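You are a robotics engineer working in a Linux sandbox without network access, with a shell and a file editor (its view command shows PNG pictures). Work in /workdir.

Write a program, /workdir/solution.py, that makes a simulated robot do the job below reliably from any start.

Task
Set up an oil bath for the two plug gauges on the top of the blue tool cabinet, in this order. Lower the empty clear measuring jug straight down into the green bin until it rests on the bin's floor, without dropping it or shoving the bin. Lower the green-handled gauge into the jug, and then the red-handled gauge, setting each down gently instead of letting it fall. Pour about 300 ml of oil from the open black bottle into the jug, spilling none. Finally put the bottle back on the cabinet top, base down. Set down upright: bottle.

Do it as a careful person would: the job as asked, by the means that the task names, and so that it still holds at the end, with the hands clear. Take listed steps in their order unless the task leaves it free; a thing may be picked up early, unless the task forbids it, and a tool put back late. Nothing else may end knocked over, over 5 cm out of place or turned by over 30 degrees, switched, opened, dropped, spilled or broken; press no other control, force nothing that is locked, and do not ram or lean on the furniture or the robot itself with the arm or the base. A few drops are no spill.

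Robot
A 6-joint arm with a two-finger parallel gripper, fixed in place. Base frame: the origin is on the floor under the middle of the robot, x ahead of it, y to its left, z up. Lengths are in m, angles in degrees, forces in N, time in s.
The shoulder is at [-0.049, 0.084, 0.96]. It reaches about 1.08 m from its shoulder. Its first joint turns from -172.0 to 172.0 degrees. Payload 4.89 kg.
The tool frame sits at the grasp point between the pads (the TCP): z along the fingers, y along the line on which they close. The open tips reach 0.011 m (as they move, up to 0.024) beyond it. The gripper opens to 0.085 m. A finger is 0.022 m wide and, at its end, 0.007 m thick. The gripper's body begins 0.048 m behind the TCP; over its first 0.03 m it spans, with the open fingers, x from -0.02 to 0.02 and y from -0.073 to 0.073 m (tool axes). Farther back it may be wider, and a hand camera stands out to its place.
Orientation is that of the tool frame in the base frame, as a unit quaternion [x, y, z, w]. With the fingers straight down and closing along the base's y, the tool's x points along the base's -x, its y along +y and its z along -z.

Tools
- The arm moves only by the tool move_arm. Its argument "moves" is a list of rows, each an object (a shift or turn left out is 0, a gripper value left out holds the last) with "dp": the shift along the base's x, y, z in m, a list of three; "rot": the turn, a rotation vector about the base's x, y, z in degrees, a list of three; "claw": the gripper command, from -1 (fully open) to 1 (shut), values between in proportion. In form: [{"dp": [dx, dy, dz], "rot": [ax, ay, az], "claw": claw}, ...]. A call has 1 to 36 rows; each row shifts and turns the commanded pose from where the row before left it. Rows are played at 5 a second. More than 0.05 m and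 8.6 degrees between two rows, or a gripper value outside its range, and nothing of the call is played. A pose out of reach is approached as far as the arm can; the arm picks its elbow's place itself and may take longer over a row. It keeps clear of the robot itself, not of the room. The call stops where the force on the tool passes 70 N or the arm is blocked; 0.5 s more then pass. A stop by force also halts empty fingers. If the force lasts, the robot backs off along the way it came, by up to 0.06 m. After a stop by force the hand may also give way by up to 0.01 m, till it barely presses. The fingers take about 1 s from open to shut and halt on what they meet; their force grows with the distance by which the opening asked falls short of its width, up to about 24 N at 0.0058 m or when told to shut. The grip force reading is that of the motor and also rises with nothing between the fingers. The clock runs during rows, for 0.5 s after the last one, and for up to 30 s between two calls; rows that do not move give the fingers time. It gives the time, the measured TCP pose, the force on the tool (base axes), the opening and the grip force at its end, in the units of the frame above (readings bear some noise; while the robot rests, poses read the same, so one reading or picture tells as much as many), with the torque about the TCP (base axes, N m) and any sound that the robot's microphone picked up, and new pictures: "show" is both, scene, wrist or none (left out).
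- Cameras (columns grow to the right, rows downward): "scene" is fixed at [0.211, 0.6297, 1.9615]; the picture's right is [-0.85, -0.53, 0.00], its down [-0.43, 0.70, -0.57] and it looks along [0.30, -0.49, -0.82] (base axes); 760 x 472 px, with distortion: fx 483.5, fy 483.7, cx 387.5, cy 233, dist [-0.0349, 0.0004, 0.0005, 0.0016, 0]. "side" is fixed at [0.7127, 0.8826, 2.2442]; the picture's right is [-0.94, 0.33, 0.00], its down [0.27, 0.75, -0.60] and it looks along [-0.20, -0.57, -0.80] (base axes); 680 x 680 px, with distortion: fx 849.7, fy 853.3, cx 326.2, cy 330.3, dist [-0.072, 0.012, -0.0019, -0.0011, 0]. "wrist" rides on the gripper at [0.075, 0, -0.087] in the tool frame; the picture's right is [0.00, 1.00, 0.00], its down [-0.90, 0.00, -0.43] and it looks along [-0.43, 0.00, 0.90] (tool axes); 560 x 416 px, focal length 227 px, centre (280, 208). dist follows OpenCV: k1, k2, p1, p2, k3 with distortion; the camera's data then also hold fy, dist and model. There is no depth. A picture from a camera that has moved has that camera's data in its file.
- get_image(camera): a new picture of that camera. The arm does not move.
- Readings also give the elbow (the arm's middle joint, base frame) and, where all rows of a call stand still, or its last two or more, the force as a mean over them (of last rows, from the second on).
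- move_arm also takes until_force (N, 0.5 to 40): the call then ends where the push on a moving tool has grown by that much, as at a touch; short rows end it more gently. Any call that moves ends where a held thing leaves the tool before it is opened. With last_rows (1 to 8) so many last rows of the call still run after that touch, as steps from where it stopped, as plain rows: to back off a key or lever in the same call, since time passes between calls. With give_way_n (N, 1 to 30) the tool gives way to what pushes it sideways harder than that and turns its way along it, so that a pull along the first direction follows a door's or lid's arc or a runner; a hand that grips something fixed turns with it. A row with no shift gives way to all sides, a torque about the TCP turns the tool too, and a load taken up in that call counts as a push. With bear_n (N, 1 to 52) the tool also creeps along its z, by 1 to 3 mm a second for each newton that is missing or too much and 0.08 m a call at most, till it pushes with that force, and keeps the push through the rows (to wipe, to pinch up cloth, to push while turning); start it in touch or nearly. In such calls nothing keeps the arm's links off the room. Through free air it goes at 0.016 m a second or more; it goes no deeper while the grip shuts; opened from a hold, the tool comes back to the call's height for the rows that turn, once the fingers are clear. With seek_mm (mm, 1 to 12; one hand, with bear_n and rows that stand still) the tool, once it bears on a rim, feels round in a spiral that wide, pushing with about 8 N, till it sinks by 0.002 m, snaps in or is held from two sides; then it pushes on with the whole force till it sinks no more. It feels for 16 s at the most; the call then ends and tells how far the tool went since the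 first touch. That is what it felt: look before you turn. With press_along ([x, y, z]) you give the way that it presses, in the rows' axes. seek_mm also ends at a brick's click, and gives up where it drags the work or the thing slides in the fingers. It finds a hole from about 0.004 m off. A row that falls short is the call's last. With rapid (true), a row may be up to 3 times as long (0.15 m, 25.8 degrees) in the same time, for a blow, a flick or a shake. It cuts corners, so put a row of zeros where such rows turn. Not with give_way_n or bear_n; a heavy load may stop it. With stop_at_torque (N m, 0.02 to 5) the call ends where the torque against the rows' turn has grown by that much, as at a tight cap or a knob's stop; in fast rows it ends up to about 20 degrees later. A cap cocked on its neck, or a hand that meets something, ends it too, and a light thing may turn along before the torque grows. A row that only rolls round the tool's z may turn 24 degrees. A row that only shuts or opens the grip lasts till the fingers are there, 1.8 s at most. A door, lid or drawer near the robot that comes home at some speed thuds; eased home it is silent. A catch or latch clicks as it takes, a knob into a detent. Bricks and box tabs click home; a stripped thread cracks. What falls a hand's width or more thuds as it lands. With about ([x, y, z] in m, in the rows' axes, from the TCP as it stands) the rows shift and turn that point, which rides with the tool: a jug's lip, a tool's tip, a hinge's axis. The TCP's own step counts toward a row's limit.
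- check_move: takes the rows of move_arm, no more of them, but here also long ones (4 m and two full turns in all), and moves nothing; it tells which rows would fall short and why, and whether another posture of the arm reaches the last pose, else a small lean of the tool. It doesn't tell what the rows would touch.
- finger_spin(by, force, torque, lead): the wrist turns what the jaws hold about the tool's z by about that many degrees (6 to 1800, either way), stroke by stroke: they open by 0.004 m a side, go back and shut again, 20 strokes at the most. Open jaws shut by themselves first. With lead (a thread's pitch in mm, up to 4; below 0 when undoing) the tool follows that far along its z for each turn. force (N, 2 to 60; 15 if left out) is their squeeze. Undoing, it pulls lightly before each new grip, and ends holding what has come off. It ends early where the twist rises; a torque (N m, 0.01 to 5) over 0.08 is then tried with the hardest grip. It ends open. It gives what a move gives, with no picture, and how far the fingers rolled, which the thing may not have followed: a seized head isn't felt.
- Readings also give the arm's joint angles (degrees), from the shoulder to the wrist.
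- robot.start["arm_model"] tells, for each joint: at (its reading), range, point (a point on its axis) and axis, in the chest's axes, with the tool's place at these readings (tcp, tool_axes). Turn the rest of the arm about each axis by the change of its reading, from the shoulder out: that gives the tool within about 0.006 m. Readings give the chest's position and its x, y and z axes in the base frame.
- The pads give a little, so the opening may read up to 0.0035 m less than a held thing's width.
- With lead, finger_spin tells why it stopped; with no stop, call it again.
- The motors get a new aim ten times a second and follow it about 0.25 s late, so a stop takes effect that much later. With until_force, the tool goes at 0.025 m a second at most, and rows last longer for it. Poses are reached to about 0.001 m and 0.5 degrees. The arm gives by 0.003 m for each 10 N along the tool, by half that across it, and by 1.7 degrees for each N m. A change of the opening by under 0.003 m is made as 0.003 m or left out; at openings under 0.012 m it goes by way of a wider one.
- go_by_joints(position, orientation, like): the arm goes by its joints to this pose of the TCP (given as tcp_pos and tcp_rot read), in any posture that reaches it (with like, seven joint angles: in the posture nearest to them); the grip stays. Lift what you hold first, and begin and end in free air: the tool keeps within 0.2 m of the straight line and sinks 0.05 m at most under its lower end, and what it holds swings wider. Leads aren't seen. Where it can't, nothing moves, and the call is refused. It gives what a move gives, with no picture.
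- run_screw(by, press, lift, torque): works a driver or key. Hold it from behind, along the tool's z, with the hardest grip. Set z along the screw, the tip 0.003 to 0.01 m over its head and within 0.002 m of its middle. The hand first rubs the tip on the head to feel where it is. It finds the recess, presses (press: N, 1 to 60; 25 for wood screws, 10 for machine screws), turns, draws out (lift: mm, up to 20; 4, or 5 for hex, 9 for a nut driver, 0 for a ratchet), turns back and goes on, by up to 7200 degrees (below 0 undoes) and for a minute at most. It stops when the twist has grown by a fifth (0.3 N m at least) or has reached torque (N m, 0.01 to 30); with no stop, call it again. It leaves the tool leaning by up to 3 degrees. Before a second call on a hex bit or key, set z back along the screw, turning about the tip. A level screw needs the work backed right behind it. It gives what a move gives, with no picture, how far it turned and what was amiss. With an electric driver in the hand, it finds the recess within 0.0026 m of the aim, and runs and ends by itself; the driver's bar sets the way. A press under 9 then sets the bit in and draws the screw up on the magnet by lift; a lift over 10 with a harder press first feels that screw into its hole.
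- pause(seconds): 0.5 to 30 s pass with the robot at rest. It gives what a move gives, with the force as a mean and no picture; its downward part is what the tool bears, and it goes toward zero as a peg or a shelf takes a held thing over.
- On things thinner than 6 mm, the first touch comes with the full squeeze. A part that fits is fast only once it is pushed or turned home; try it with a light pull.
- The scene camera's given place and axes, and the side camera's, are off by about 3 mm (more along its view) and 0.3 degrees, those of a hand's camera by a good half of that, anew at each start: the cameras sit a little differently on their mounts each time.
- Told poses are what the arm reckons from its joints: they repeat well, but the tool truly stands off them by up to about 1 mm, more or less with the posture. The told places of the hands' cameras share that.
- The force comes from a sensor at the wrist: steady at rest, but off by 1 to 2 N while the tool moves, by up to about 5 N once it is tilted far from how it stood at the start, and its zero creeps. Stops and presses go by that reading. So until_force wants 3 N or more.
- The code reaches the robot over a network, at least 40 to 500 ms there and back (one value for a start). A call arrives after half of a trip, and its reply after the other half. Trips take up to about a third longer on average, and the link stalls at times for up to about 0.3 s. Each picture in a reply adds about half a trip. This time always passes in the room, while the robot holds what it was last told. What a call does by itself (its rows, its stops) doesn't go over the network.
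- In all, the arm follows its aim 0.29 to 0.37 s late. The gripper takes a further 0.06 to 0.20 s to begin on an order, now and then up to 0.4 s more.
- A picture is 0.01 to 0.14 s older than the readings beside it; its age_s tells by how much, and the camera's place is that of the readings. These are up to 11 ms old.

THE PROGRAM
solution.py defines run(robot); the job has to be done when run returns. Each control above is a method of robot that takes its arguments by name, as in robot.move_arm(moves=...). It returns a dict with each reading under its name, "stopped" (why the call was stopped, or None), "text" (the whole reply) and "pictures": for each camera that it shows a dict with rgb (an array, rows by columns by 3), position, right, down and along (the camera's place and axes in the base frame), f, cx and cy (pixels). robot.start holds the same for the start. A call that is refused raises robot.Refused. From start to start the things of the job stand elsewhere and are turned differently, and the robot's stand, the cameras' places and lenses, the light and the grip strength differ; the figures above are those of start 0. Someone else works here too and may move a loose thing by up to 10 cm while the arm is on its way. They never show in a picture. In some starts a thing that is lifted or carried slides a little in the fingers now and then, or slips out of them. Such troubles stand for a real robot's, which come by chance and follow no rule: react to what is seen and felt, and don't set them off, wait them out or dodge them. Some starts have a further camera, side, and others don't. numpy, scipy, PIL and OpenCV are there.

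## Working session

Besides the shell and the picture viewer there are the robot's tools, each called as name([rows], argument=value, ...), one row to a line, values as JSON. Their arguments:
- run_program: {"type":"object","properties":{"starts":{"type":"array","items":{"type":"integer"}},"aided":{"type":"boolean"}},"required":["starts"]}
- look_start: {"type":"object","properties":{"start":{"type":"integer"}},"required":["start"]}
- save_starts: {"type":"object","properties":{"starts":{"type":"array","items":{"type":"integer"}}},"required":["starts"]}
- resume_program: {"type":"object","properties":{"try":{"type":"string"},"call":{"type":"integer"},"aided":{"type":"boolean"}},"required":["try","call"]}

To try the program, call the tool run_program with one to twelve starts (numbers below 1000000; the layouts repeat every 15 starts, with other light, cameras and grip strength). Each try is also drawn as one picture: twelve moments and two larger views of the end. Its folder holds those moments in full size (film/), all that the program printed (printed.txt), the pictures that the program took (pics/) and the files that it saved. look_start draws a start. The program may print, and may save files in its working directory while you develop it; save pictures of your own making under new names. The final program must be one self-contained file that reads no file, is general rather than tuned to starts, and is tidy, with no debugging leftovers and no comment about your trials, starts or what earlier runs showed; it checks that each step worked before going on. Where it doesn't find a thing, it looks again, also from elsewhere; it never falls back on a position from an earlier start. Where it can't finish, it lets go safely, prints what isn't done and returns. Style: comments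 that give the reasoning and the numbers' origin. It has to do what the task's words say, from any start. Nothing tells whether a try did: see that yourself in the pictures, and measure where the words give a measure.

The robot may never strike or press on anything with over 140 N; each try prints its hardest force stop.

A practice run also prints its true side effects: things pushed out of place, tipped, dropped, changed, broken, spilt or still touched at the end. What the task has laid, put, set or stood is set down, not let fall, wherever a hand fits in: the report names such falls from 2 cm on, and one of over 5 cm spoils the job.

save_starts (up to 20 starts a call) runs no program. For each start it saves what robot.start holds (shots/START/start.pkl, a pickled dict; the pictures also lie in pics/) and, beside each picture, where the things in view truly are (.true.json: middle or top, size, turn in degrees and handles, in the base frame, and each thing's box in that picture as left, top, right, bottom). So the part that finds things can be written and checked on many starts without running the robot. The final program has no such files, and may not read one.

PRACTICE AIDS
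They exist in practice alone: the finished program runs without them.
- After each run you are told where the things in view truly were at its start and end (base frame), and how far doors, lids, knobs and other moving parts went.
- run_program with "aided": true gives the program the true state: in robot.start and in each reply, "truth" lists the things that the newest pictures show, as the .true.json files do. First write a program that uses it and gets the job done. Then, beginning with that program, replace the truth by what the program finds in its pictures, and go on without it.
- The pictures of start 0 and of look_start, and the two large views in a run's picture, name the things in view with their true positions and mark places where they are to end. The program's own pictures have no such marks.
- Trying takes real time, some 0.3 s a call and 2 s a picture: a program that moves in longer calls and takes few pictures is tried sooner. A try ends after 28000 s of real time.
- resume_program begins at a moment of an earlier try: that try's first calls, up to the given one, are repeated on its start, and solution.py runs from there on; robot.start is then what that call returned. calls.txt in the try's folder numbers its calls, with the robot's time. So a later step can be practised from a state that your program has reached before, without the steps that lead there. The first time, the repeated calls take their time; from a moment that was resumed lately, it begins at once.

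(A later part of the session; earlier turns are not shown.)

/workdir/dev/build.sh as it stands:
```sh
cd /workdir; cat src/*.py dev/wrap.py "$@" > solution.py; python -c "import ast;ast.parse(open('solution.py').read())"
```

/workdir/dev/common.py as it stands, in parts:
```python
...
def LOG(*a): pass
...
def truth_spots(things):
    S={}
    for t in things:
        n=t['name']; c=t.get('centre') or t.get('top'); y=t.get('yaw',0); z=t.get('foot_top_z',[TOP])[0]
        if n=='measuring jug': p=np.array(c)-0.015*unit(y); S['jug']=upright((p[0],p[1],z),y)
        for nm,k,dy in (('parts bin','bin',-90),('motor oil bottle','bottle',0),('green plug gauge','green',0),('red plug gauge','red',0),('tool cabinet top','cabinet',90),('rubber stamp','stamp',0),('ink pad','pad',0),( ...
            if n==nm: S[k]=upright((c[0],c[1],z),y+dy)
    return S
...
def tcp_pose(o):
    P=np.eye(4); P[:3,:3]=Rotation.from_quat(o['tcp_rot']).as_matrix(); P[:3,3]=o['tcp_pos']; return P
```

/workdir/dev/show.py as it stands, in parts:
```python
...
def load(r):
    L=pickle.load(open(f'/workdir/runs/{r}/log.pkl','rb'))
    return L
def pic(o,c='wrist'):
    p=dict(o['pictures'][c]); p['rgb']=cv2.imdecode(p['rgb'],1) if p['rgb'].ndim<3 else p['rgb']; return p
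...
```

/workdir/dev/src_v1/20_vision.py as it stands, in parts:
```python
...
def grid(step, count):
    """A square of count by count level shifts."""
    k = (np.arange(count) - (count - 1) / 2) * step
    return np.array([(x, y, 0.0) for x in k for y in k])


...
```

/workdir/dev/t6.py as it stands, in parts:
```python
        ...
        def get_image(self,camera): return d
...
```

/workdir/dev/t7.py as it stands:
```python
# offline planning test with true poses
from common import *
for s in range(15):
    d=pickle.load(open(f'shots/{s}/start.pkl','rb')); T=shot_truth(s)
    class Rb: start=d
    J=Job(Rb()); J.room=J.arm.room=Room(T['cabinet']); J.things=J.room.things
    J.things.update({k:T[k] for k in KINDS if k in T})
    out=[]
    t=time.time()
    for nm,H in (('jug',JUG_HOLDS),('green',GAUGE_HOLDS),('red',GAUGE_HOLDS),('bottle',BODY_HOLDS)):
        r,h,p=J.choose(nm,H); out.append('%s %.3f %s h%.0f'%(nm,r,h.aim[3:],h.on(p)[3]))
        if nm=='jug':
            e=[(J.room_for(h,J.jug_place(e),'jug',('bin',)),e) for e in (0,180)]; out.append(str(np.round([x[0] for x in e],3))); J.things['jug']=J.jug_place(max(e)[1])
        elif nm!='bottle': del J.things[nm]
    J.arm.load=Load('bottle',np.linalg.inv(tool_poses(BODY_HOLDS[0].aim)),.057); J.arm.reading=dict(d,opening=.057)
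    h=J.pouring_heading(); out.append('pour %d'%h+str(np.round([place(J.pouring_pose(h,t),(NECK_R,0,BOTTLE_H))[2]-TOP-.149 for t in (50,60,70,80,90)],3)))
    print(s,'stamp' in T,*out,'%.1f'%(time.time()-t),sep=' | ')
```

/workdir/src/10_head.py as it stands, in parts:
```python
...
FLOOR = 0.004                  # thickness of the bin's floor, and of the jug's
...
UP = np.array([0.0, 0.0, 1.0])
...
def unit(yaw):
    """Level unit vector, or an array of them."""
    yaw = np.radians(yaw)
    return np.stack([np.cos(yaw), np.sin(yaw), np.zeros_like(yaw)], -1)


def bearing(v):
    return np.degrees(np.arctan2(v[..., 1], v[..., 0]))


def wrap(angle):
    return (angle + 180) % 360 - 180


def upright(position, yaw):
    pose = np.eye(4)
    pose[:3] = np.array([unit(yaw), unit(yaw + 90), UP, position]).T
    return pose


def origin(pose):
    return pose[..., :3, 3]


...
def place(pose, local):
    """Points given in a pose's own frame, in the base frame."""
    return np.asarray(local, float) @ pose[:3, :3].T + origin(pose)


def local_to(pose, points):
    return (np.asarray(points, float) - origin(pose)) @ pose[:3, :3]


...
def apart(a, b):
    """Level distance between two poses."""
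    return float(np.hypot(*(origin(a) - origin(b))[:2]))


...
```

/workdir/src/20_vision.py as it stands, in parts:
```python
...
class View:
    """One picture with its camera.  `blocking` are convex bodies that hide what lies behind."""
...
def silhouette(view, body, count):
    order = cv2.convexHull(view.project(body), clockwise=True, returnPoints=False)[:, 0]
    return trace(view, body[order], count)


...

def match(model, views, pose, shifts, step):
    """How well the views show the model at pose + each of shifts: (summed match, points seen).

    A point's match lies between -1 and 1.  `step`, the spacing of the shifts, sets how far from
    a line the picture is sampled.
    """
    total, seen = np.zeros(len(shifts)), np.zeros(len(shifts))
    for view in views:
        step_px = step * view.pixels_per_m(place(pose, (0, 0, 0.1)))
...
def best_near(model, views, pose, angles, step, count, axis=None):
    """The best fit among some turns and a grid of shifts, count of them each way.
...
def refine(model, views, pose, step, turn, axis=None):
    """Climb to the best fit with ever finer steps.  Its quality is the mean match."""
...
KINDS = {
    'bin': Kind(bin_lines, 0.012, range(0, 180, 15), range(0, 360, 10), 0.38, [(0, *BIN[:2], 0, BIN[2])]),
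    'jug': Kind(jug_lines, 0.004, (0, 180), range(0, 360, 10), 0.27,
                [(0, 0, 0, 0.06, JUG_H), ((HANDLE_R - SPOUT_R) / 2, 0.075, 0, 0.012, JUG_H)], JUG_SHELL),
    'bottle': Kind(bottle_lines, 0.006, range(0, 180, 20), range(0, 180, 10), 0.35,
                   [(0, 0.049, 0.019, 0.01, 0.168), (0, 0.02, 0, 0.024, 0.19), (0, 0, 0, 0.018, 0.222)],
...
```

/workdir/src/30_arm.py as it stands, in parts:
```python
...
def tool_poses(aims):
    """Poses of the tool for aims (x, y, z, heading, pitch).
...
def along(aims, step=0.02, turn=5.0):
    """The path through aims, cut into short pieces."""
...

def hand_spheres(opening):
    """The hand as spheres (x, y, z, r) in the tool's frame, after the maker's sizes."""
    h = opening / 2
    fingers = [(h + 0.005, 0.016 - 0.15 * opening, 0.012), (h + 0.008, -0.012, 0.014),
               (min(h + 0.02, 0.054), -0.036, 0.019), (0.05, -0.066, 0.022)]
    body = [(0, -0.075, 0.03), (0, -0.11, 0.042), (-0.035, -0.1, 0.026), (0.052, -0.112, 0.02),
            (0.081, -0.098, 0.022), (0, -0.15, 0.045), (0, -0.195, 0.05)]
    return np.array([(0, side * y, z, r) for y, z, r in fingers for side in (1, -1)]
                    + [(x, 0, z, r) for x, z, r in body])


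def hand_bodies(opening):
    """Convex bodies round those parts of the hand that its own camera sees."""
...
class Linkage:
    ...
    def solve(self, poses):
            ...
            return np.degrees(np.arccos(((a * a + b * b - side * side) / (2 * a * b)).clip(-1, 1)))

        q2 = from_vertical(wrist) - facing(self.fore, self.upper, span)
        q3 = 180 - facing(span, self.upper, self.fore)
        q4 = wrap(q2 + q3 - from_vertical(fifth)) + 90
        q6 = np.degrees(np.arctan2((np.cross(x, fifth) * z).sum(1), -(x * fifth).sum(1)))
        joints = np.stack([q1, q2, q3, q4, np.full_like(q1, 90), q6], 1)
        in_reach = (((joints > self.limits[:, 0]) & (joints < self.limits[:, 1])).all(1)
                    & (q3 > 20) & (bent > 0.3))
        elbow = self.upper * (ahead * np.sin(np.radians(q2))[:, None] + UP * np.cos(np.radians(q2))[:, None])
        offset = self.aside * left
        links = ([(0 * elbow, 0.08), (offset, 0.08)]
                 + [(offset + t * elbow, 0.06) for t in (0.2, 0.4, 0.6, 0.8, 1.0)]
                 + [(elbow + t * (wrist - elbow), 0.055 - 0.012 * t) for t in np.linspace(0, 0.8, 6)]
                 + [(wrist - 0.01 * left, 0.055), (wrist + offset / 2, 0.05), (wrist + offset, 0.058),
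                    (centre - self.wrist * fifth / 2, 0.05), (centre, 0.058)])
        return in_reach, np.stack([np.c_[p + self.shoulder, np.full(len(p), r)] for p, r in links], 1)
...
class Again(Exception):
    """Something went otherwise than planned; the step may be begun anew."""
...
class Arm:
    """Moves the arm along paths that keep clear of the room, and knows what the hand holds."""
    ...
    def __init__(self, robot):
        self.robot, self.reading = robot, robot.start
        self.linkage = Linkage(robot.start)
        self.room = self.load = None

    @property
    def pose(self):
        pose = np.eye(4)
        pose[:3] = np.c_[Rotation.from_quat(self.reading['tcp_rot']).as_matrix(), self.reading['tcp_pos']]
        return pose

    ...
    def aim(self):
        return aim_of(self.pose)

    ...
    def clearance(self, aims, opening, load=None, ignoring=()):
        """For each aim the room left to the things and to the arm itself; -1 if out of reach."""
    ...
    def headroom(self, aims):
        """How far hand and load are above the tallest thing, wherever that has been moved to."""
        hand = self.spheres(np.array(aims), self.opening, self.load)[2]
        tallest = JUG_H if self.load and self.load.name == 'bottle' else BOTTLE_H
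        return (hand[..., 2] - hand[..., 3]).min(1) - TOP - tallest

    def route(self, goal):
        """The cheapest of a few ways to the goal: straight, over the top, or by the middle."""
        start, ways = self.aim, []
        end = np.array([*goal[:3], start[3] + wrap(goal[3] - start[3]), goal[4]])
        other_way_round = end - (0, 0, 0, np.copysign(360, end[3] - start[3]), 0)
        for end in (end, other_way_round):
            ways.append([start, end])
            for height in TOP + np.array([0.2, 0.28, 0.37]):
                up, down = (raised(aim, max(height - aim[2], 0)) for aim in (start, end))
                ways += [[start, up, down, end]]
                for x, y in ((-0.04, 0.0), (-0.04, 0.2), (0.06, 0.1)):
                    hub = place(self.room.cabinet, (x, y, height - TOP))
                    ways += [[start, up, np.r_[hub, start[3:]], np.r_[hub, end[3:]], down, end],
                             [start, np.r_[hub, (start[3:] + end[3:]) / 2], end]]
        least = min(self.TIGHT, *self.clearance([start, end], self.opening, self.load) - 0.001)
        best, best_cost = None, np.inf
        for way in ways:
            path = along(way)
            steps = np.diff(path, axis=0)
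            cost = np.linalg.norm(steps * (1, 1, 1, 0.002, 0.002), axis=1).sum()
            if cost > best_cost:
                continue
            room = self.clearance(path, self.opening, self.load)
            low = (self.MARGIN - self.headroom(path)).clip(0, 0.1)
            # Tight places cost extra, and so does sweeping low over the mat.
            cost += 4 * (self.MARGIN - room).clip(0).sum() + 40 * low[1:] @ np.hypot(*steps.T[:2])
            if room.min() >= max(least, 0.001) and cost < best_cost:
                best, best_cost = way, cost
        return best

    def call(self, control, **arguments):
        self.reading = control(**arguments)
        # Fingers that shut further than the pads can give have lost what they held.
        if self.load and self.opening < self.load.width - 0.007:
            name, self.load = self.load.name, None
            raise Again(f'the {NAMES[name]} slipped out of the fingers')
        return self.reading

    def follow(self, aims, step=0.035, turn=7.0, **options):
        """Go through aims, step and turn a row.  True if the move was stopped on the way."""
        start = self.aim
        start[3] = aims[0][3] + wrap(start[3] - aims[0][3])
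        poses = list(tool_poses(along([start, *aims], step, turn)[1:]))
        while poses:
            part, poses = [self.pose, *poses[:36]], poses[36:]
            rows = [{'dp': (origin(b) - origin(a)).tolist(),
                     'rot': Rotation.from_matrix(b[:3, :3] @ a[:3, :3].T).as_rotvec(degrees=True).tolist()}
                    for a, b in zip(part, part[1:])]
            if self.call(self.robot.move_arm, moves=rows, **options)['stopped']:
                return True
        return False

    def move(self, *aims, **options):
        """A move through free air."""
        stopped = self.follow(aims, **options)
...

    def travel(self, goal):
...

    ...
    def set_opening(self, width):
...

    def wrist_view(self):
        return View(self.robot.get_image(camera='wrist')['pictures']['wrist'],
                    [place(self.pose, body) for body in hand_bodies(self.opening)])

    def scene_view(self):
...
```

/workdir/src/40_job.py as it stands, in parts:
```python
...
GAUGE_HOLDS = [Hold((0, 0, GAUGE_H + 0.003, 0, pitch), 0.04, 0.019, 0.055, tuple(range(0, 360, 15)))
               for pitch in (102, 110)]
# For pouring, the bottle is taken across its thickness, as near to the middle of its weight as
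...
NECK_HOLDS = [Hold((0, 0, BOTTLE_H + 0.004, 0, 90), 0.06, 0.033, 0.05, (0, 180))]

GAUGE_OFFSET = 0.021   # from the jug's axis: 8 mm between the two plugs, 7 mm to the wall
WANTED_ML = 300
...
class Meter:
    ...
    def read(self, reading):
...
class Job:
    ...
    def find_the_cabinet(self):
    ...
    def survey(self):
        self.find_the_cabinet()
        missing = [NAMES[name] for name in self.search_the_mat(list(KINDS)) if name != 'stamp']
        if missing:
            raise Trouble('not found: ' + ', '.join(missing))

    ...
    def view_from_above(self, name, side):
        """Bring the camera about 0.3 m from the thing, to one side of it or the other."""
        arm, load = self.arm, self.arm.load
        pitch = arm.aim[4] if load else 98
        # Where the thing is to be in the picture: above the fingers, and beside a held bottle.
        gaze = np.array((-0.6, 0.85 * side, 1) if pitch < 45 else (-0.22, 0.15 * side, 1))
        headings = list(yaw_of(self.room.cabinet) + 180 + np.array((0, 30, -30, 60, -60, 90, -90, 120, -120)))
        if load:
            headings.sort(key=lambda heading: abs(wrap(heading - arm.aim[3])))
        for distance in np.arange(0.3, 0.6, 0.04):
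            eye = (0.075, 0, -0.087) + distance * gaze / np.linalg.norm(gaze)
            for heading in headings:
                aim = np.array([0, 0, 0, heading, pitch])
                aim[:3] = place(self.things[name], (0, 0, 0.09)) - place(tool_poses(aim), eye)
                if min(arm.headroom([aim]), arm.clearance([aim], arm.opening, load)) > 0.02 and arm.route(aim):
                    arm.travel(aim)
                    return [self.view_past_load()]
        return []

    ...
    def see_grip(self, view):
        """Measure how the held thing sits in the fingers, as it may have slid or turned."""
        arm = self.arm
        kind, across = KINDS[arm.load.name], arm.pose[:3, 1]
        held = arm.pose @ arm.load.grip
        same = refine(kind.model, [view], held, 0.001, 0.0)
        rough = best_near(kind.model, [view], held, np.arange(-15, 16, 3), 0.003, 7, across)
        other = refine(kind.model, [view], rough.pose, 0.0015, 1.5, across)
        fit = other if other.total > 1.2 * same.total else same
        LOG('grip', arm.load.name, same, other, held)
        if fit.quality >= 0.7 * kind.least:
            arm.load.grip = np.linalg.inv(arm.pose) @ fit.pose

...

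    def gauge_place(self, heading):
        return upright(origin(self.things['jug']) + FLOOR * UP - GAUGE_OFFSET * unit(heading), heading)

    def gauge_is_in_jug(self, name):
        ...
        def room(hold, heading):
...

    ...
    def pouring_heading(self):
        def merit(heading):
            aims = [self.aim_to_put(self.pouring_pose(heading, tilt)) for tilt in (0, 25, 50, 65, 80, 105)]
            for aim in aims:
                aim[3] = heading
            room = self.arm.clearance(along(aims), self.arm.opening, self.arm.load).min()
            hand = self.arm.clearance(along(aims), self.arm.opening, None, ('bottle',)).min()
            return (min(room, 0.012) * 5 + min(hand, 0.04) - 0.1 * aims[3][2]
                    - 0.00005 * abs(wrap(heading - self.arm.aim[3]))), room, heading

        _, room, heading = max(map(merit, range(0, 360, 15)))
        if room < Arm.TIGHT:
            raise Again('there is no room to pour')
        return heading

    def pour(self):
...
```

View /workdir/dev/m.png

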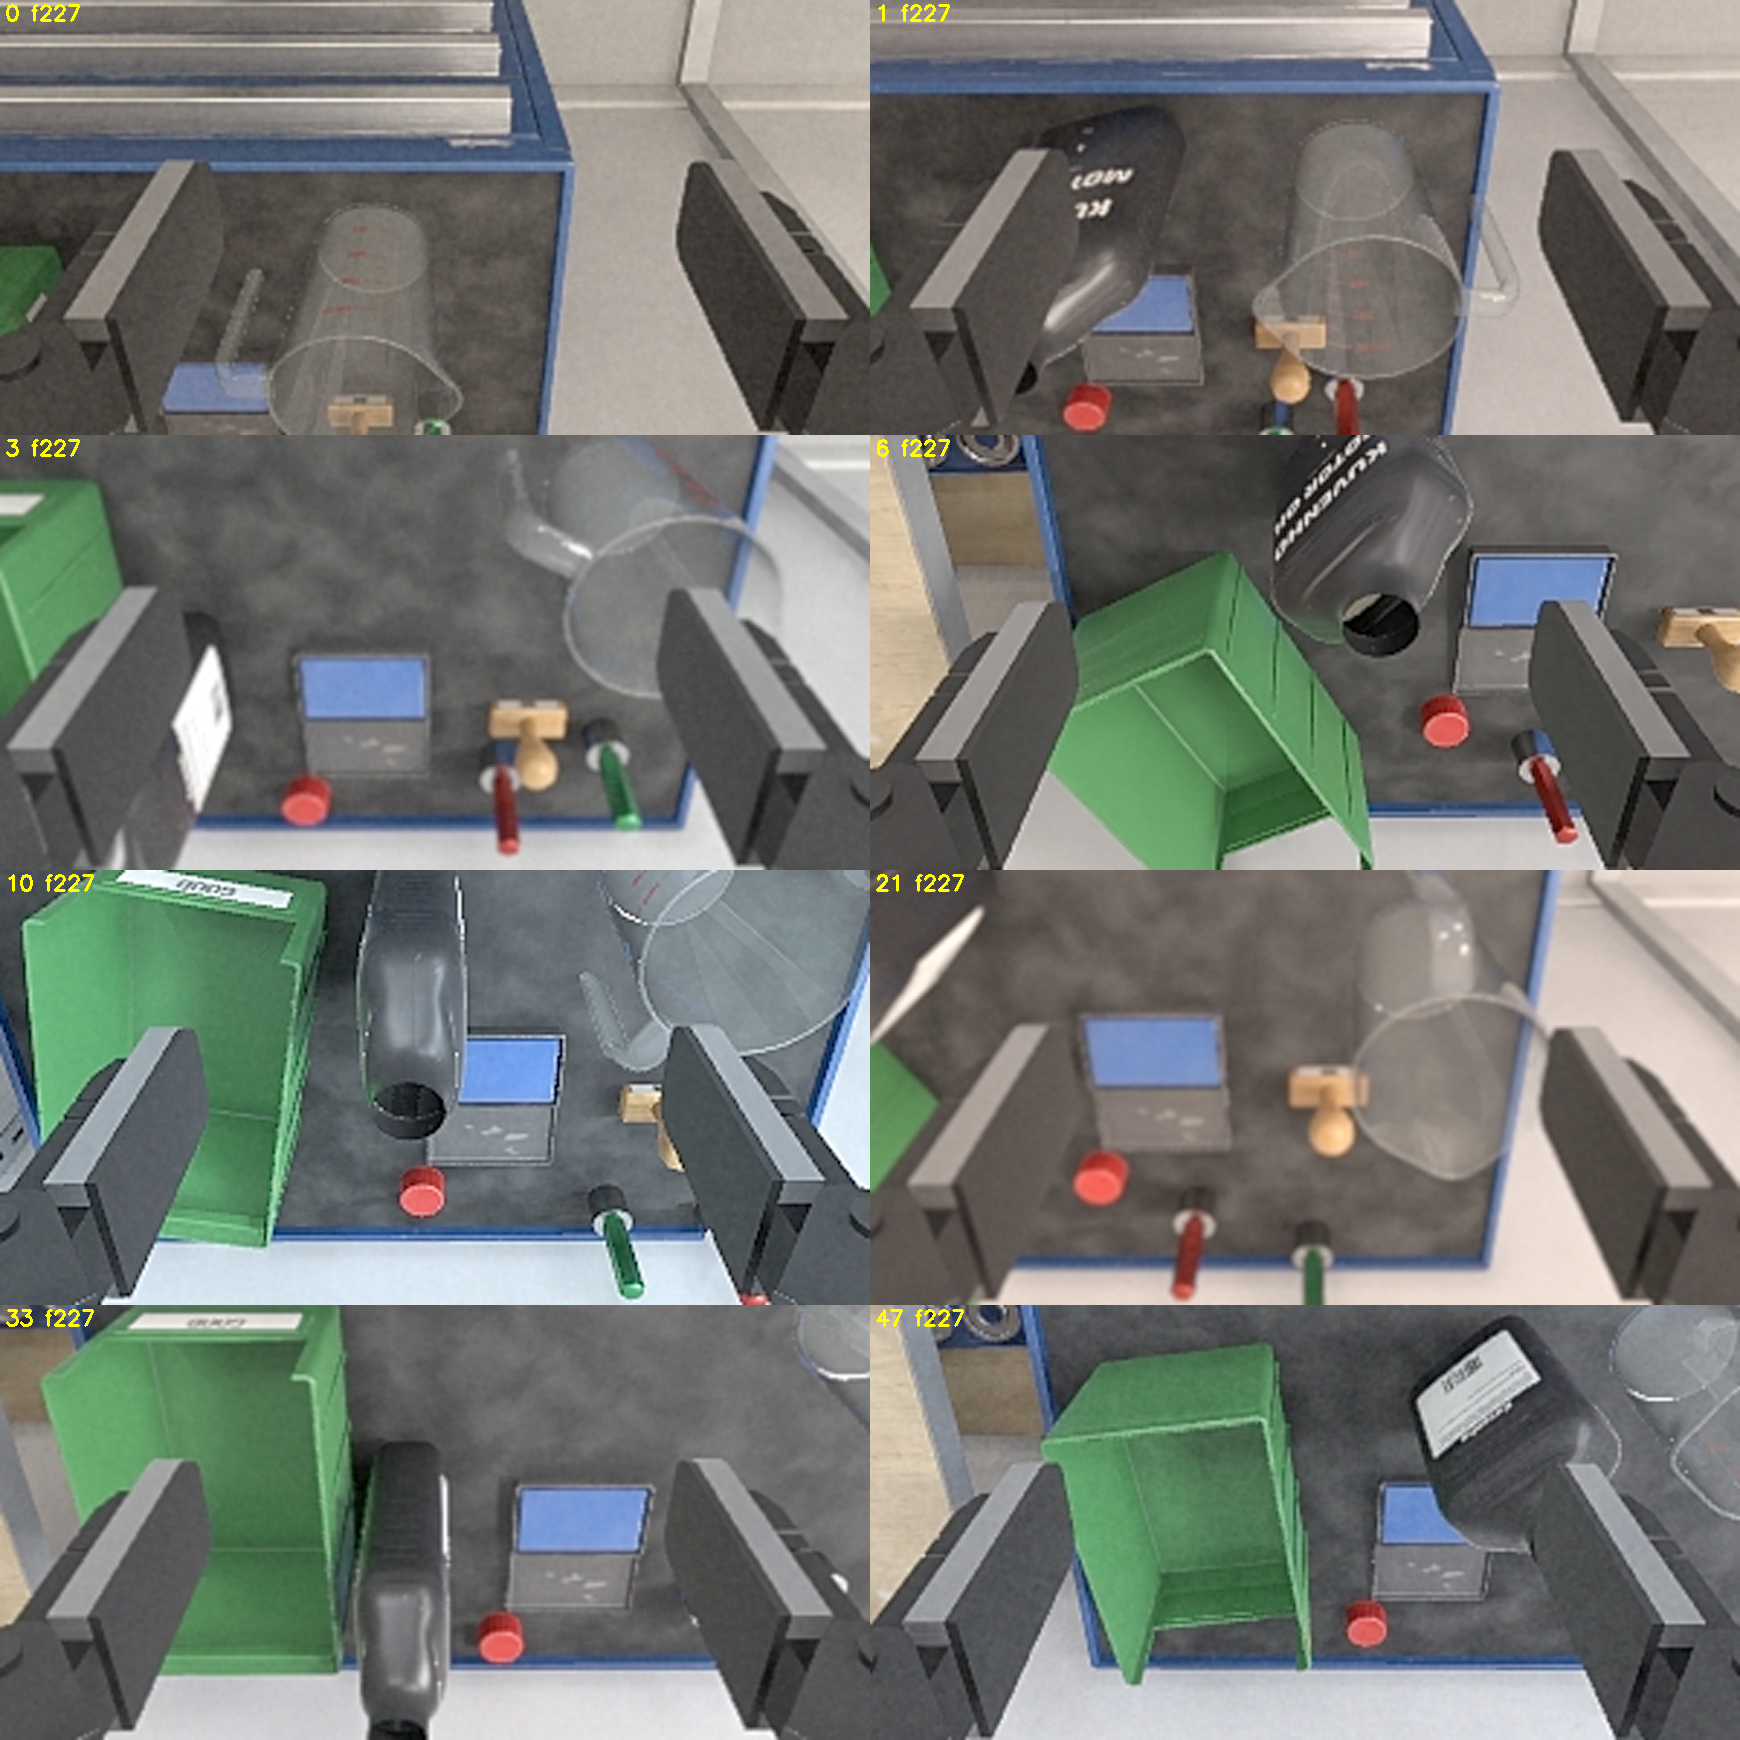

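```bash
cd /workdir && cat > dev/t10.py <<'EOF'
from common import *
from scipy.optimize import minimize
V=[];OP=[]
for s in range(55):
    d=pickle.load(open(f'shots/{s}/start.pkl','rb')); v=View(d['pictures']['wrist']); P=tcp_pose(d)
    v.eye=local_to(P,v.eye); v.axes=v.axes@P[:3,:3]; V.append(v)
def mk(g):
    a,b,z0,z1=g
    def lines(view,pose):
        return [(*silhouette(view,place(pose,[(0.011,s*y,z) for y in (a,b) for z in (z0,z1)]),40),'light','inside',0.2) for s in (1,-1)]
    return lines
g=np.array([.0435,.0495,-.024,.011])
for it in range(3):
    m=mk(g); F=[refine(m,[v],best_near(m,[v],np.eye(4),(0,),0.001,13,UP).pose,0.0005,0,UP) for v in V]
    S=np.array([origin(f.pose) for f in F]); print(np.round(g*1e3,2),np.round(S.mean(0)*1e3,2),np.round(S.std(0)*1e3,2),np.round(np.percentile([f.quality for f in F],[0,10,50,100]),2))
    S0=S-S.mean(0)
    def cost(x): m=mk(x/1e3); return -sum(match(m,[v],np.eye(4),s[None],0.0005)[0][0] for v,s in zip(V,S0))
    g=minimize(cost,g*1e3,method='Nelder-Mead',options=dict(xatol=.05,fatol=.5,initial_simplex=g*1e3+np.vstack([np.zeros(4),np.eye(4)]))).x/1e3
for s in (0,1,3,6,10): print(s,np.round(S[s]*1e3,1))
EOF
python dev/t10.py
```

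```text
[ 43.5  49.5 -24.   11. ] [ 0.11 -0.03 -3.29] [1.23 1.15 1.68] [0.57 0.6  0.65 0.73]
[ 44.09  49.21 -27.1    7.02] [-0.03 -0.01  0.  ] [1.21 1.14 1.69] [0.58 0.63 0.7  0.78]
[ 44.1   49.2  -27.12   6.96] [-0.03 -0.01  0.04] [1.21 1.14 1.69] [0.58 0.63 0.7  0.78]
0 [-1.5  2.5 -0.5]
1 [ 0.5  1.  -1.5]
3 [ 1.5 -2.5 -3. ]
6 [-2.5  0.   0. ]
10 [-1.5  0.5  0. ]
```

```bash
cd /workdir && cat > dev/t11.py <<'EOF'
from show import *
def strip_lines(view,pose):
    return [(*silhouette(view,place(pose,[(0.011,s*y,z) for y in (.0441,.0492) for z in (-.0271,.007)]),40),'light','inside',0.2) for s in (1,-1)]
E={}
for r in sorted(os.listdir('runs')):
    if r[:3] not in('009','012') or not os.path.exists(f'runs/{r}/log.pkl'): continue
    L=load(r); d=L[0][1]; v=View(d['pictures']['wrist']); P=tcp_pose(d)
    v.eye=local_to(P,v.eye); v.axes=v.axes@P[:3,:3]
    sh=origin(refine(strip_lines,[v],best_near(strip_lines,[v],np.eye(4),(0,),0.001,13,UP).pose,0.0005,0,UP).pose)
    T={}; last=d
    for k,a in L:
        if k=='start': T.update(truth_spots(a['truth']))
        elif k!='log':
            o=a[1]; T.update(truth_spots(o.get('truth') or []))
            if 'tcp_pos' in o: last=o
            if o.get('pictures'): po=o
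        elif a[0]=='sight' and 'wrist' in po['pictures'] and a[1] in T and a[1]!='bin':
            nm=a[1]; P=tcp_pose(last); es=[]
            for c in (0,1):
                v=View(pic(po),[place(P,b) for b in hand_bodies(last['opening'])]); v.eye=v.eye-c*P[:3,:3]@sh
                f=refine(KINDS[nm].model,[v],T[nm],0.002,KINDS[nm].turn/2); es.append(apart(f.pose,T[nm])*1e3)
            E.setdefault(nm,[]).append(es)
for k,e in E.items(): e=np.array(e); print(k,len(e),'rms',np.round(np.sqrt((e**2).mean(0)),2),'p90',np.round(np.percentile(e,90,axis=0),1),'max',np.round(e.max(0),1))
EOF
python dev/t11.py
```

```text
Traceback (most recent call last):
  File "/workdir/dev/t11.py", line 14, in <module>
    o=a[1]; T.update(truth_spots(o.get('truth') or []))
      ~^^^
KeyError: 1
```

```bash
cd /workdir && python - <<'EOF'
import sys; sys.path.insert(0,'dev')
from show import *
L=load('009_start0'); print([ (k,type(a).__name__) for k,a in L[:6]])
EOF
sed -i "s/if r\[:3\] not in('009','012')/if r[:3] not in('010','011','012')/" dev/t11.py; python dev/t11.py
```

```text
[('', 'dict'), ('', 'dict'), ('survey', 'dict'), ('survey', 'dict'), ('survey', 'dict'), ('bin', 'dict')]Traceback (most recent call last):
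  File "/workdir/dev/t11.py", line 7, in <module>
    L=load(r); d=L[0][1]; v=View(d['pictures']['wrist']); P=tcp_pose(d)
                                 ~~~~~~~~~~~~~^^^^^^^^^
KeyError: 'wrist'
```

```bash
cd /workdir && sed -i "s/if r\[:3\] not in('010','011','012')/if r[:3] not in('011','012')/" dev/t11.py; python dev/t11.py
```

```text
jug 56 rms [2.24 1.69] p90 [3.  2.5] max [4.7 4.5]
green 14 rms [2.14 1.43] p90 [3. 2.] max [4.  2.2]
red 10 rms [1.57 1.52] p90 [2.5 1.9] max [2.5 2.5]
bottle 13 rms [2.97 3.58] p90 [4.  6.7] max [7.8 9.5]
```

```bash
cd /workdir && python - <<'EOF'
import re
def sub(f,a,b):
    s=open(f).read(); assert s.count(a)==1,(f,a,s.count(a)); open(f,'w').write(s.replace(a,b))
V='src/20_vision.py'; A='src/30_arm.py'; J='src/40_job.py'
sub(V,'''def match(model,''','''def finger_lines(view, pose):
    """The light edges of the two open fingers, in the tool's frame."""
    return [(*silhouette(view, place(pose, [(0.011, side * y, z) for y in (0.0441, 0.0492)
                                            for z in (-0.0271, 0.007)]), 40), 'light', 'inside', 0.2)
            for side in (1, -1)]


def match(model,''')
sub(A,'''                    & (q3 > 20) & (bent > 0.3))''','''                    & (q3 > 20) & (bent > np.where((z * left).sum(1) < 0, 0.6, 0.3)))''')
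sub(A,'''        self.room = self.load = None

''','''        self.room = self.load = None
        self.camera_error = np.zeros(3)

''')
sub(A,'''        best, best_cost = None, np.inf
        for way in ways:
            path = along(way)
            steps = np.diff(path, axis=0)
            cost = np.linalg.norm(steps * (1, 1, 1, 0.002, 0.002), axis=1).sum()
            if cost > best_cost:
                continue
            room''','''        clear = []
        for way in ways:
            path = along(way)
            steps = np.diff(path, axis=0)
            cost = np.linalg.norm(steps * (1, 1, 1, 0.002, 0.002), axis=1).sum()
            room''')
sub(A,'''            if room.min() >= max(least, 0.001) and cost < best_cost:
                best, best_cost = way, cost
        return best
''','''            if room.min() >= max(least, 0.001):
                clear.append((cost, way))
        for _, way in sorted(clear, key=lambda entry: entry[0])[:6]:
            # The robot's own check knows its shape better than the spheres do.
            onward = [aim + (0, 0, 0, way[-1][3] - goal[3], 0) for aim in then]
            rows = rows_through(tool_poses(along(way + onward, 0.2, 30)))
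            if len(rows) <= 36 and 'every row is in reach' in self.robot.check_move(moves=rows)['text']:
                return way
        return None
''')
sub(A,"def route(self, goal):","def route(self, goal, then=()):")
sub(A,'''            rows = [{'dp': (origin(b) - origin(a)).tolist(),
                     'rot': Rotation.from_matrix(b[:3, :3] @ a[:3, :3].T).as_rotvec(degrees=True).tolist()}
                    for a, b in zip(part, part[1:])]
            if self.call(self.robot.move_arm, moves=rows, **options)''','''            if self.call(self.robot.move_arm, moves=rows_through(part), **options)''')
sub(A,'''def hand_spheres(''','''def rows_through(poses):
    return [{'dp': (origin(b) - origin(a)).tolist(),
             'rot': Rotation.from_matrix(b[:3, :3] @ a[:3, :3].T).as_rotvec(degrees=True).tolist()}
            for a, b in zip(poses, poses[1:])]


def hand_spheres(''')
sub(A,'''    def wrist_view(self):
        return View(self.robot.get_image(camera='wrist')['pictures']['wrist'],
                    [place(self.pose, body) for body in hand_bodies(self.opening)])
''','''    def calibrate_camera(self):
        """The hand's camera sits up to 4 mm off its told place; the open fingers show how."""
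        view = View(self.robot.get_image(camera='wrist')['pictures']['wrist'])
        rough = best_near(finger_lines, [view], self.pose, (0,), 0.001, 13, UP)
        fit = refine(finger_lines, [view], rough.pose, 0.0005, 0, UP)
        LOG('camera', local_to(self.pose, origin(fit.pose)), fit.quality)
        if fit.quality > 0.4:
            self.camera_error = local_to(self.pose, origin(fit.pose))

    def wrist_view(self):
        picture = dict(self.robot.get_image(camera='wrist')['pictures']['wrist'])
        picture['position'] = picture['position'] - self.pose[:3, :3] @ self.camera_error
        return View(picture, [place(self.pose, body) for body in hand_bodies(self.opening)])
''')
sub(J,'''        self.find_the_cabinet()
''','''        self.arm.set_opening(Arm.OPEN)
        self.arm.calibrate_camera()
        self.find_the_cabinet()
''')
sub(J,'''                if min(arm.headroom([aim]), arm.clearance([aim], arm.opening, load)) > 0.02 and arm.route(aim):
                    arm.travel(aim)
''','''                roomy = min(arm.headroom([aim]), arm.clearance([aim], arm.opening, load)) > 0.02
                way = roomy and arm.route(aim)
                if way:
                    arm.move(*way)
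''')
sub(J,"for pitch in (102, 110)]","for pitch in (110, 102)]")
sub(J,'''        fit = other if other.total > 1.2 * same.total else same
''','''        hangs = self.taken[0] in GAUGE_HOLDS + NECK_HOLDS
        fit = other if other.total > 1.2 * same.total and not hangs else same
''')
sub(J,'''    def gauge_place(self, heading):
        return upright(origin(self.things['jug']) + FLOOR * UP - GAUGE_OFFSET * unit(heading), heading)
''','''    def gauge_place(self, heading, offset=GAUGE_OFFSET):
        return upright(origin(self.things['jug']) + FLOOR * UP - offset * unit(heading), heading)
''')
sub(J,"GAUGE_OFFSET = 0.021 ","GAUGE_OFFSET = 0.023 ")
sub(J,'''        _, room, heading = max(map(merit, range(0, 360, 15)))
        if room < Arm.TIGHT:
            raise Again('there is no room to pour')
        return heading
''','''        for _, room, heading, aims in sorted(map(merit, range(0, 360, 15)), reverse=True):
            if room > Arm.TIGHT and self.arm.route(aims[0], aims[1:]):
                return heading
        raise Again('there is no room to pour')
''')
sub(J,"self.arm.aim[3]))), room, heading\n","self.arm.aim[3]))), room, heading, aims\n")
EOF
cat > /tmp/p.py <<'EOF'
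s=open('dev/t7.py').read().replace("class Rb: start=d","class Rb:\n        start=d\n        def check_move(s,moves): return {'text':'every row is in reach'}")
open('dev/t7.py','w').write(s)
EOF
python /tmp/p.py; python dev/t7.py 2>&1 | cut -c1-250; bash dev/build.sh
```

```text
0 | False | jug 0.022 (180, 90) h90 | [0.046 0.03 ] | green 0.045 (0, 110) h187 | red 0.054 (0, 110) h173 | bottle 0.035 (0, 20) h-23 | pour 15[0.11  0.095 0.08  0.065 0.055] | 1.0
1 | False | jug 0.077 (180, 90) h266 | [0.042 0.057] | green 0.042 (0, 110) h187 | red 0.054 (0, 110) h181 | bottle -0.011 (0, 20) h105 | pour 15[0.155 0.115 0.09  0.075 0.06 ] | 0.6
2 | False | jug 0.077 (180, 90) h-81 | [0.081 0.081] | green 0.034 (0, 110) h174 | red 0.025 (0, 110) h184 | bottle -0.024 (0, 20) h134 | pour 315[0.13  0.1   0.08  0.065 0.055] | 0.9
3 | False | jug 0.077 (180, 90) h63 | [0.069 0.024] | green 0.046 (0, 110) h180 | red 0.055 (0, 110) h178 | bottle -0.022 (0, 20) h1 | pour 315[0.145 0.11  0.08  0.065 0.055] | 0.8
4 | False | jug 0.077 (180, 90) h-70 | [0.03  0.058] | green 0.024 (0, 110) h183 | red 0.039 (0, 110) h187 | bottle 0.025 (0, 20) h193 | pour 15[0.16  0.12  0.085 0.075 0.055] | 0.6
5 | False | jug 0.077 (180, 90) h-64 | [0.081 0.081] | green 0.026 (0, 110) h213 | red 0.055 (0, 110) h174 | bottle 0.041 (0, 20) h199 | pour 300[0.115 0.095 0.08  0.065 0.055] | 0.7
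6 | False | jug 0.077 (180, 90) h5 | [0.044 0.074] | green 0.025 (0, 110) h176 | red 0.055 (0, 110) h173 | bottle -0.032 (0, 20) h139 | pour 315[0.11  0.095 0.08  0.065 0.055] | 0.9
7 | False | jug 0.077 (180, 90) h-25 | [0.06  0.081] | green 0.038 (0, 110) h182 | red 0.055 (0, 110) h174 | bottle -0.026 (0, 20) h143 | pour 345[0.13  0.1   0.08  0.07  0.055] | 0.9
8 | False | jug 0.077 (180, 90) h-19 | [0.079 0.081] | green 0.055 (0, 110) h173 | red 0.033 (0, 110) h183 | bottle -1.000 (0, 20) h171 | pour 345[0.16  0.12  0.085 0.07  0.055] | 0.9
9 | False | jug 0.020 (180, 100) h90 | [0.044 0.081] | green 0.026 (0, 110) h186 | red 0.048 (0, 110) h179 | bottle 0.019 (0, 20) h199 | pour 315[0.155 0.11  0.08  0.065 0.055] | 0.6
10 | False | jug 0.040 (180, 90) h145 | [0.047 0.081] | green 0.028 (0, 110) h186 | red 0.012 (0, 110) h182 | bottle -0.022 (0, 20) h180 | pour 15[0.14  0.1   0.08  0.065 0.055] | 0.9
11 | False | jug 0.077 (180, 90) h212 | [0.081 0.081] | green 0.055 (0, 110) h176 | red 0.007 (0, 110) h175 | bottle 0.019 (0, 20) h156 | pour 315[0.15  0.11  0.08  0.065 0.055] | 1.0
12 | False | jug 0.065 (180, 90) h183 | [0.081 0.05 ] | green 0.055 (0, 110) h184 | red 0.055 (0, 110) h177 | bottle 0.011 (0, 20) h240 | pour 30[0.14  0.1   0.08  0.065 0.055] | 0.9
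13 | False | jug 0.077 (180, 90) h75 | [0.031 0.081] | green 0.018 (0, 110) h180 | red 0.055 (0, 110) h186 | bottle -0.041 (0, 20) h95 | pour 15[0.11  0.095 0.08  0.065 0.055] | 1.0
14 | False | jug 0.077 (180, 90) h-45 | [0.045 0.081] | green 0.035 (0, 110) h225 | red 0.014 (0, 110) h228 | bottle -0.029 (0, 20) h134 | pour 60[0.13  0.1   0.085 0.07  0.055] | 0.7
```

```bash
cd /workdir && cat > dev/t8.py <<'EOF'
from common import *
import matplotlib; matplotlib.use('Agg'); import matplotlib.pyplot as plt
st,out=pickle.load(open('runs/013_start3/survey.pkl','rb'))
class Rb: start=st
arm=Arm(Rb()); fig,ax=plt.subplots(2,1,figsize=(14,10))
for op,aim,way,t in out:
    if 'joint' in t.split(';')[0] or 'too far' in t: continue
    P=tool_poses(aim); c=origin(P)-arm.linkage.hand*P[:3,2]-arm.linkage.shoulder
    q1=bearing(c)-np.degrees(np.arcsin(min(arm.linkage.aside/np.hypot(*c[:2]),1)))
    ax[int(op>.06)].plot(wrap(aim[3]-q1),aim[4]+np.random.uniform(-1,1)*(aim[4]==20)*3,'g.' if 'every' in t else 'rx' if 'body' in t else 'bx')
for a in ax: a.grid(); a.set_xticks(range(-180,181,15))
plt.tight_layout(); plt.savefig('dev/m.png',dpi=90)
EOF
python dev/t8.py
```

```text
Traceback (most recent call last):
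  File "/workdir/dev/t8.py", line 2, in <module>
    import matplotlib; matplotlib.use('Agg'); import matplotlib.pyplot as plt
    ^^^^^^^^^^^^^^^^^
ModuleNotFoundError: No module named 'matplotlib'
```

View /workdir/dev/m.png

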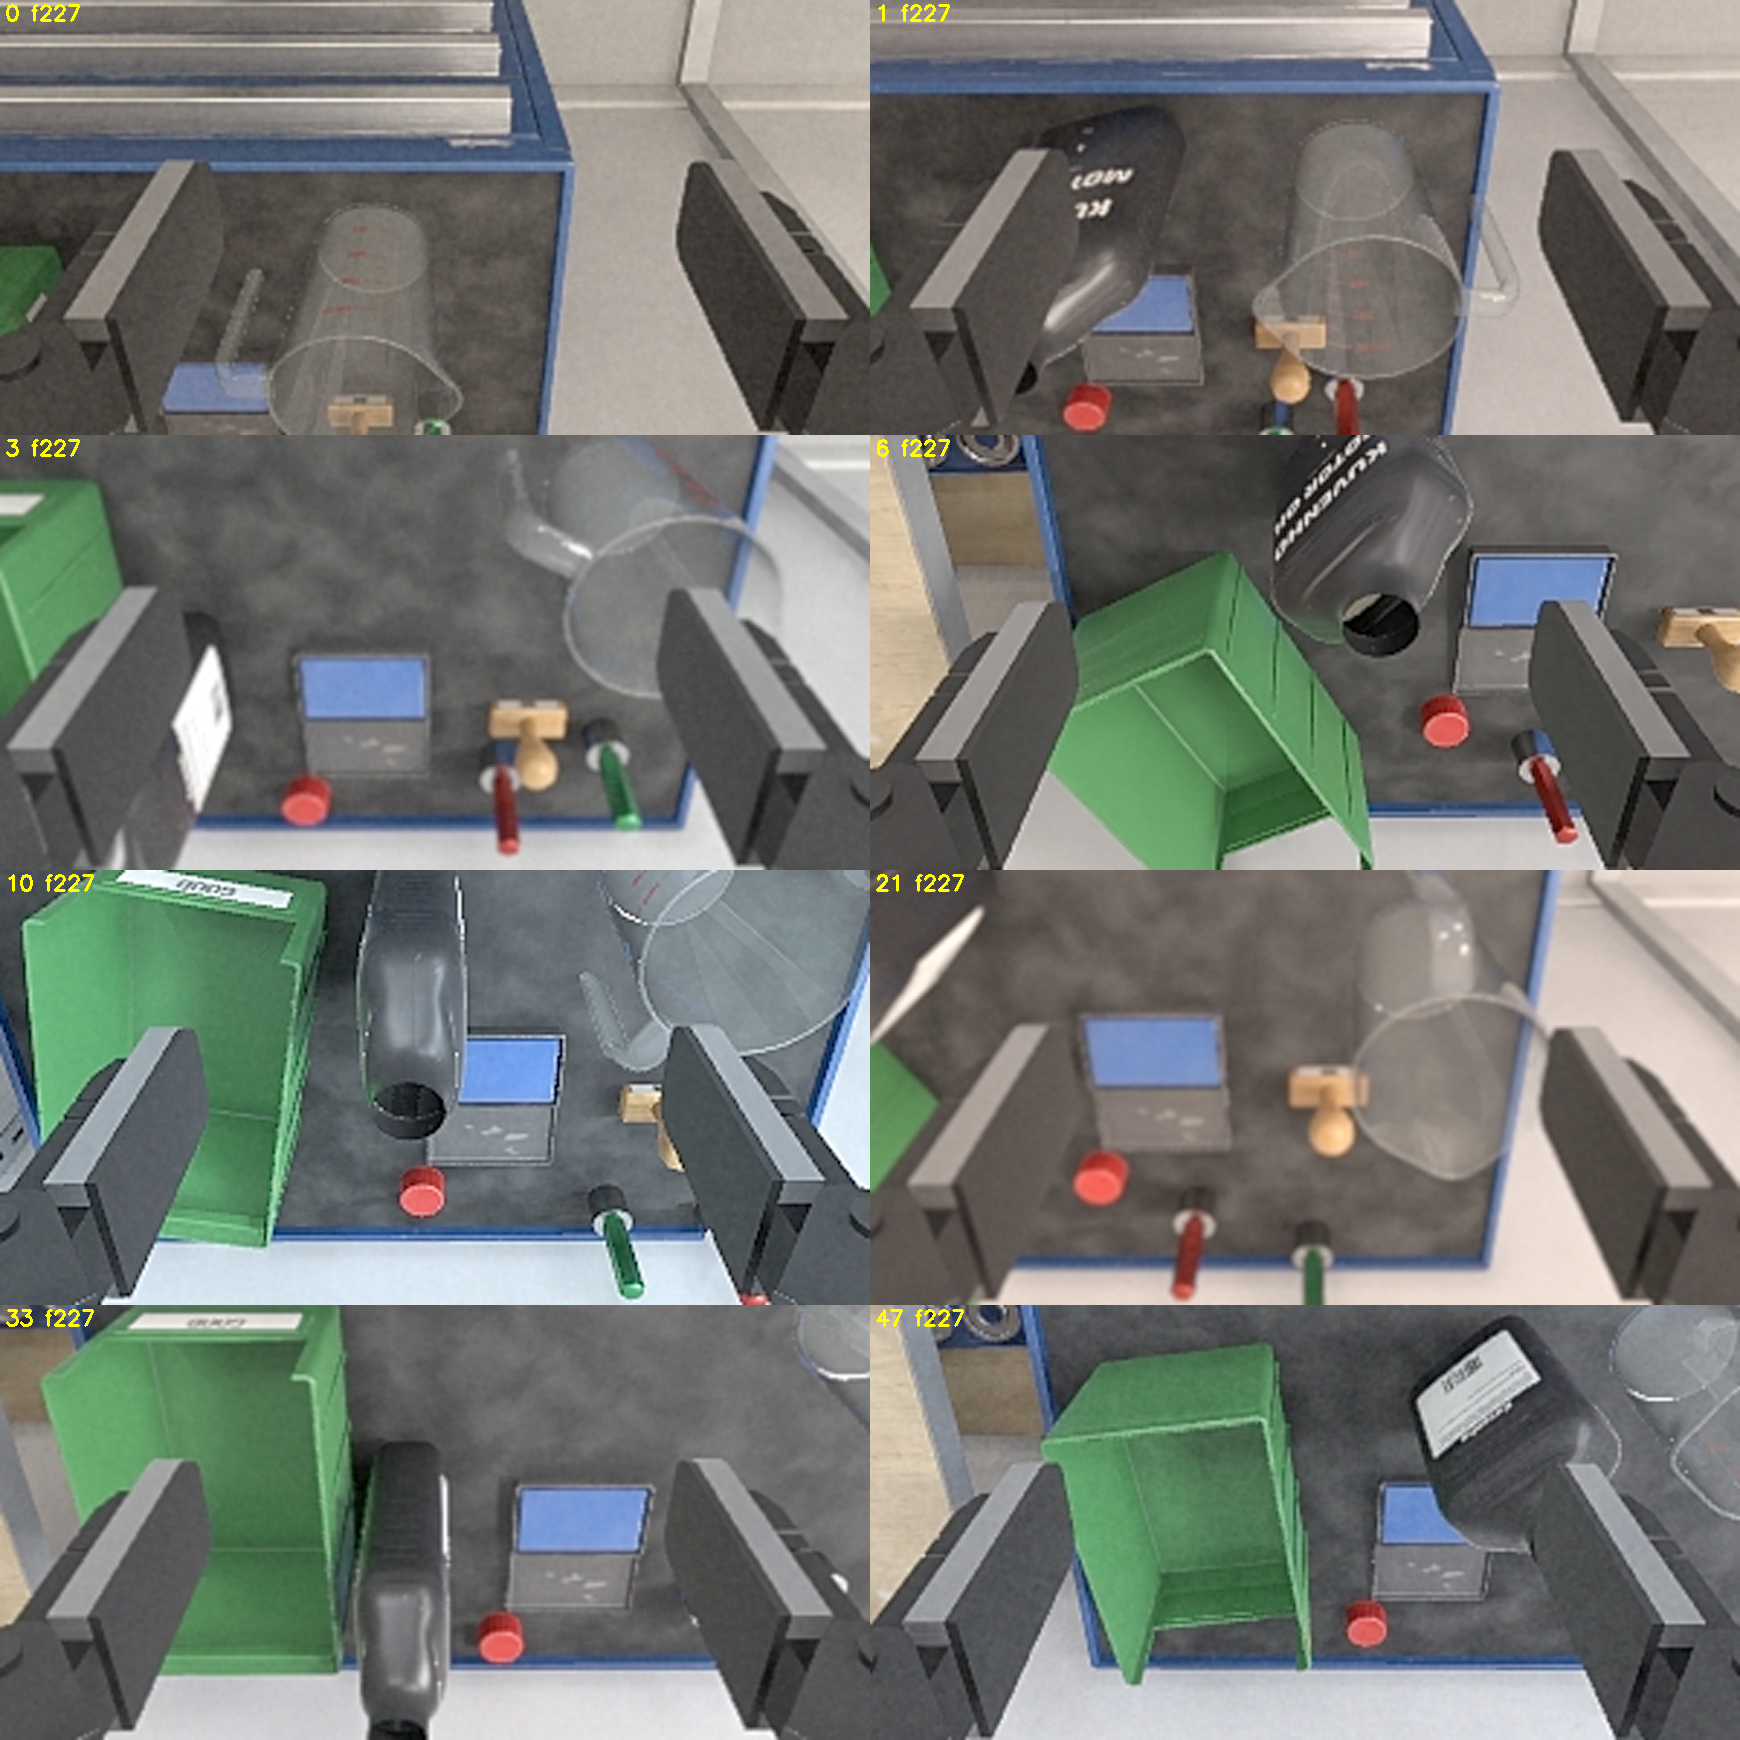

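```bash
cd /workdir && cat > dev/t8.py <<'EOF'
from common import *
st,out=pickle.load(open('runs/013_start3/survey.pkl','rb'))
class Rb: start=st
arm=Arm(Rb())
for OP in (.057,.085):
  G={}
  for op,aim,way,t in out:
    if op!=OP or ('every' not in t and 'body' not in t.split(';')[0]): continue
    P=tool_poses(aim); c=origin(P)-arm.linkage.hand*P[:3,2]-arm.linkage.shoulder
    q1=bearing(c)-np.degrees(np.arcsin(min(arm.linkage.aside/np.hypot(*c[:2]),1)))
    G.setdefault((99 if aim[4]==20 else int(aim[4]//15),int((wrap(aim[3]-q1)+180)//3)),set()).add('every' in t)
  print('     '+''.join('%-10d'%a for a in range(-180,180,30)))
  for r in [99]+list(range(5,-7,-1)): print('%4s '%('=20' if r==99 else r*15)+''.join({0:' ',1:'x',2:'.',3:'?'}[sum(1+b for b in G.get((r,c),()))] for c in range(120)))
EOF
python dev/t8.py
```

```text
     -180      -150      -120      -90       -60       -30       0         30        60        90        120       150       
 =20  .  ...... ..................?xxxxxx...?....    ...                 . .. .  . .. ... . ... . ...  ... ... ....  ....  . 
  75                                                     .                           .    .                               .  
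  60                                                                       .                              .                  
  45   .         .   . .       . .         .              .                                                      .           
  30                               .     .           .     .                                        .              .         
  15   .      .  .. .    . .      x    ?                                                           .     .                   
   0    .    .   .   .?..   .  .    x  xx  .                                                                             .   
 -15 .     .  x ?  x     . . xx  x x x                                                             .    .     .      . .     
 -30    x    ..     ?                   xx                                                          .                .       
 -45   .. x          x    xx xx     x     x                                  x           . x   .                   .      . .
 -60 .        xx  x      xxxx  x      x  x      x                                                    . .             .   . ..
 -75 .         x      x         xx  xx x       x                                           .          .                    . 
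 -90   .    .           xx x                x    x x                                        ..    .   ..    .        .       
     -180      -150      -120      -90       -60       -30       0         30        60        90        120       150       
 =20  ............ ...............xxxxxxx   ....... ..    .  .             . .  .  . .     .. .   ....    ..    ..   ..      
  75                            .                                    .                   .                                   
  60                                                                                                                         
  45 . .                         .                                              .                                            
  30                                 . .   .                                                    .                            
  15    .      ..             .  x  x xx . .   .                       .                                             .       
   0        .   . ....    .   .       xx     . .                                                   .       .   .             
 -15    x .x.    x   . .     .                                                                           .                 . 
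 -30  .     .x .  x   xx   x  x    x xxxx  x                                                                                 
 -45    . x   x   x x        x x x x                                                       .        .                   .    
 -60     x        x x   x  x x  x                                                                ..                          
 -75  . x.        x  x  xx  x   x   xx xx    x x                                  .                         ..      .    .   
 -90      x x  x       x x   x  x x xx   x x   x x                                      ..    .. .    ..        .     .      
```

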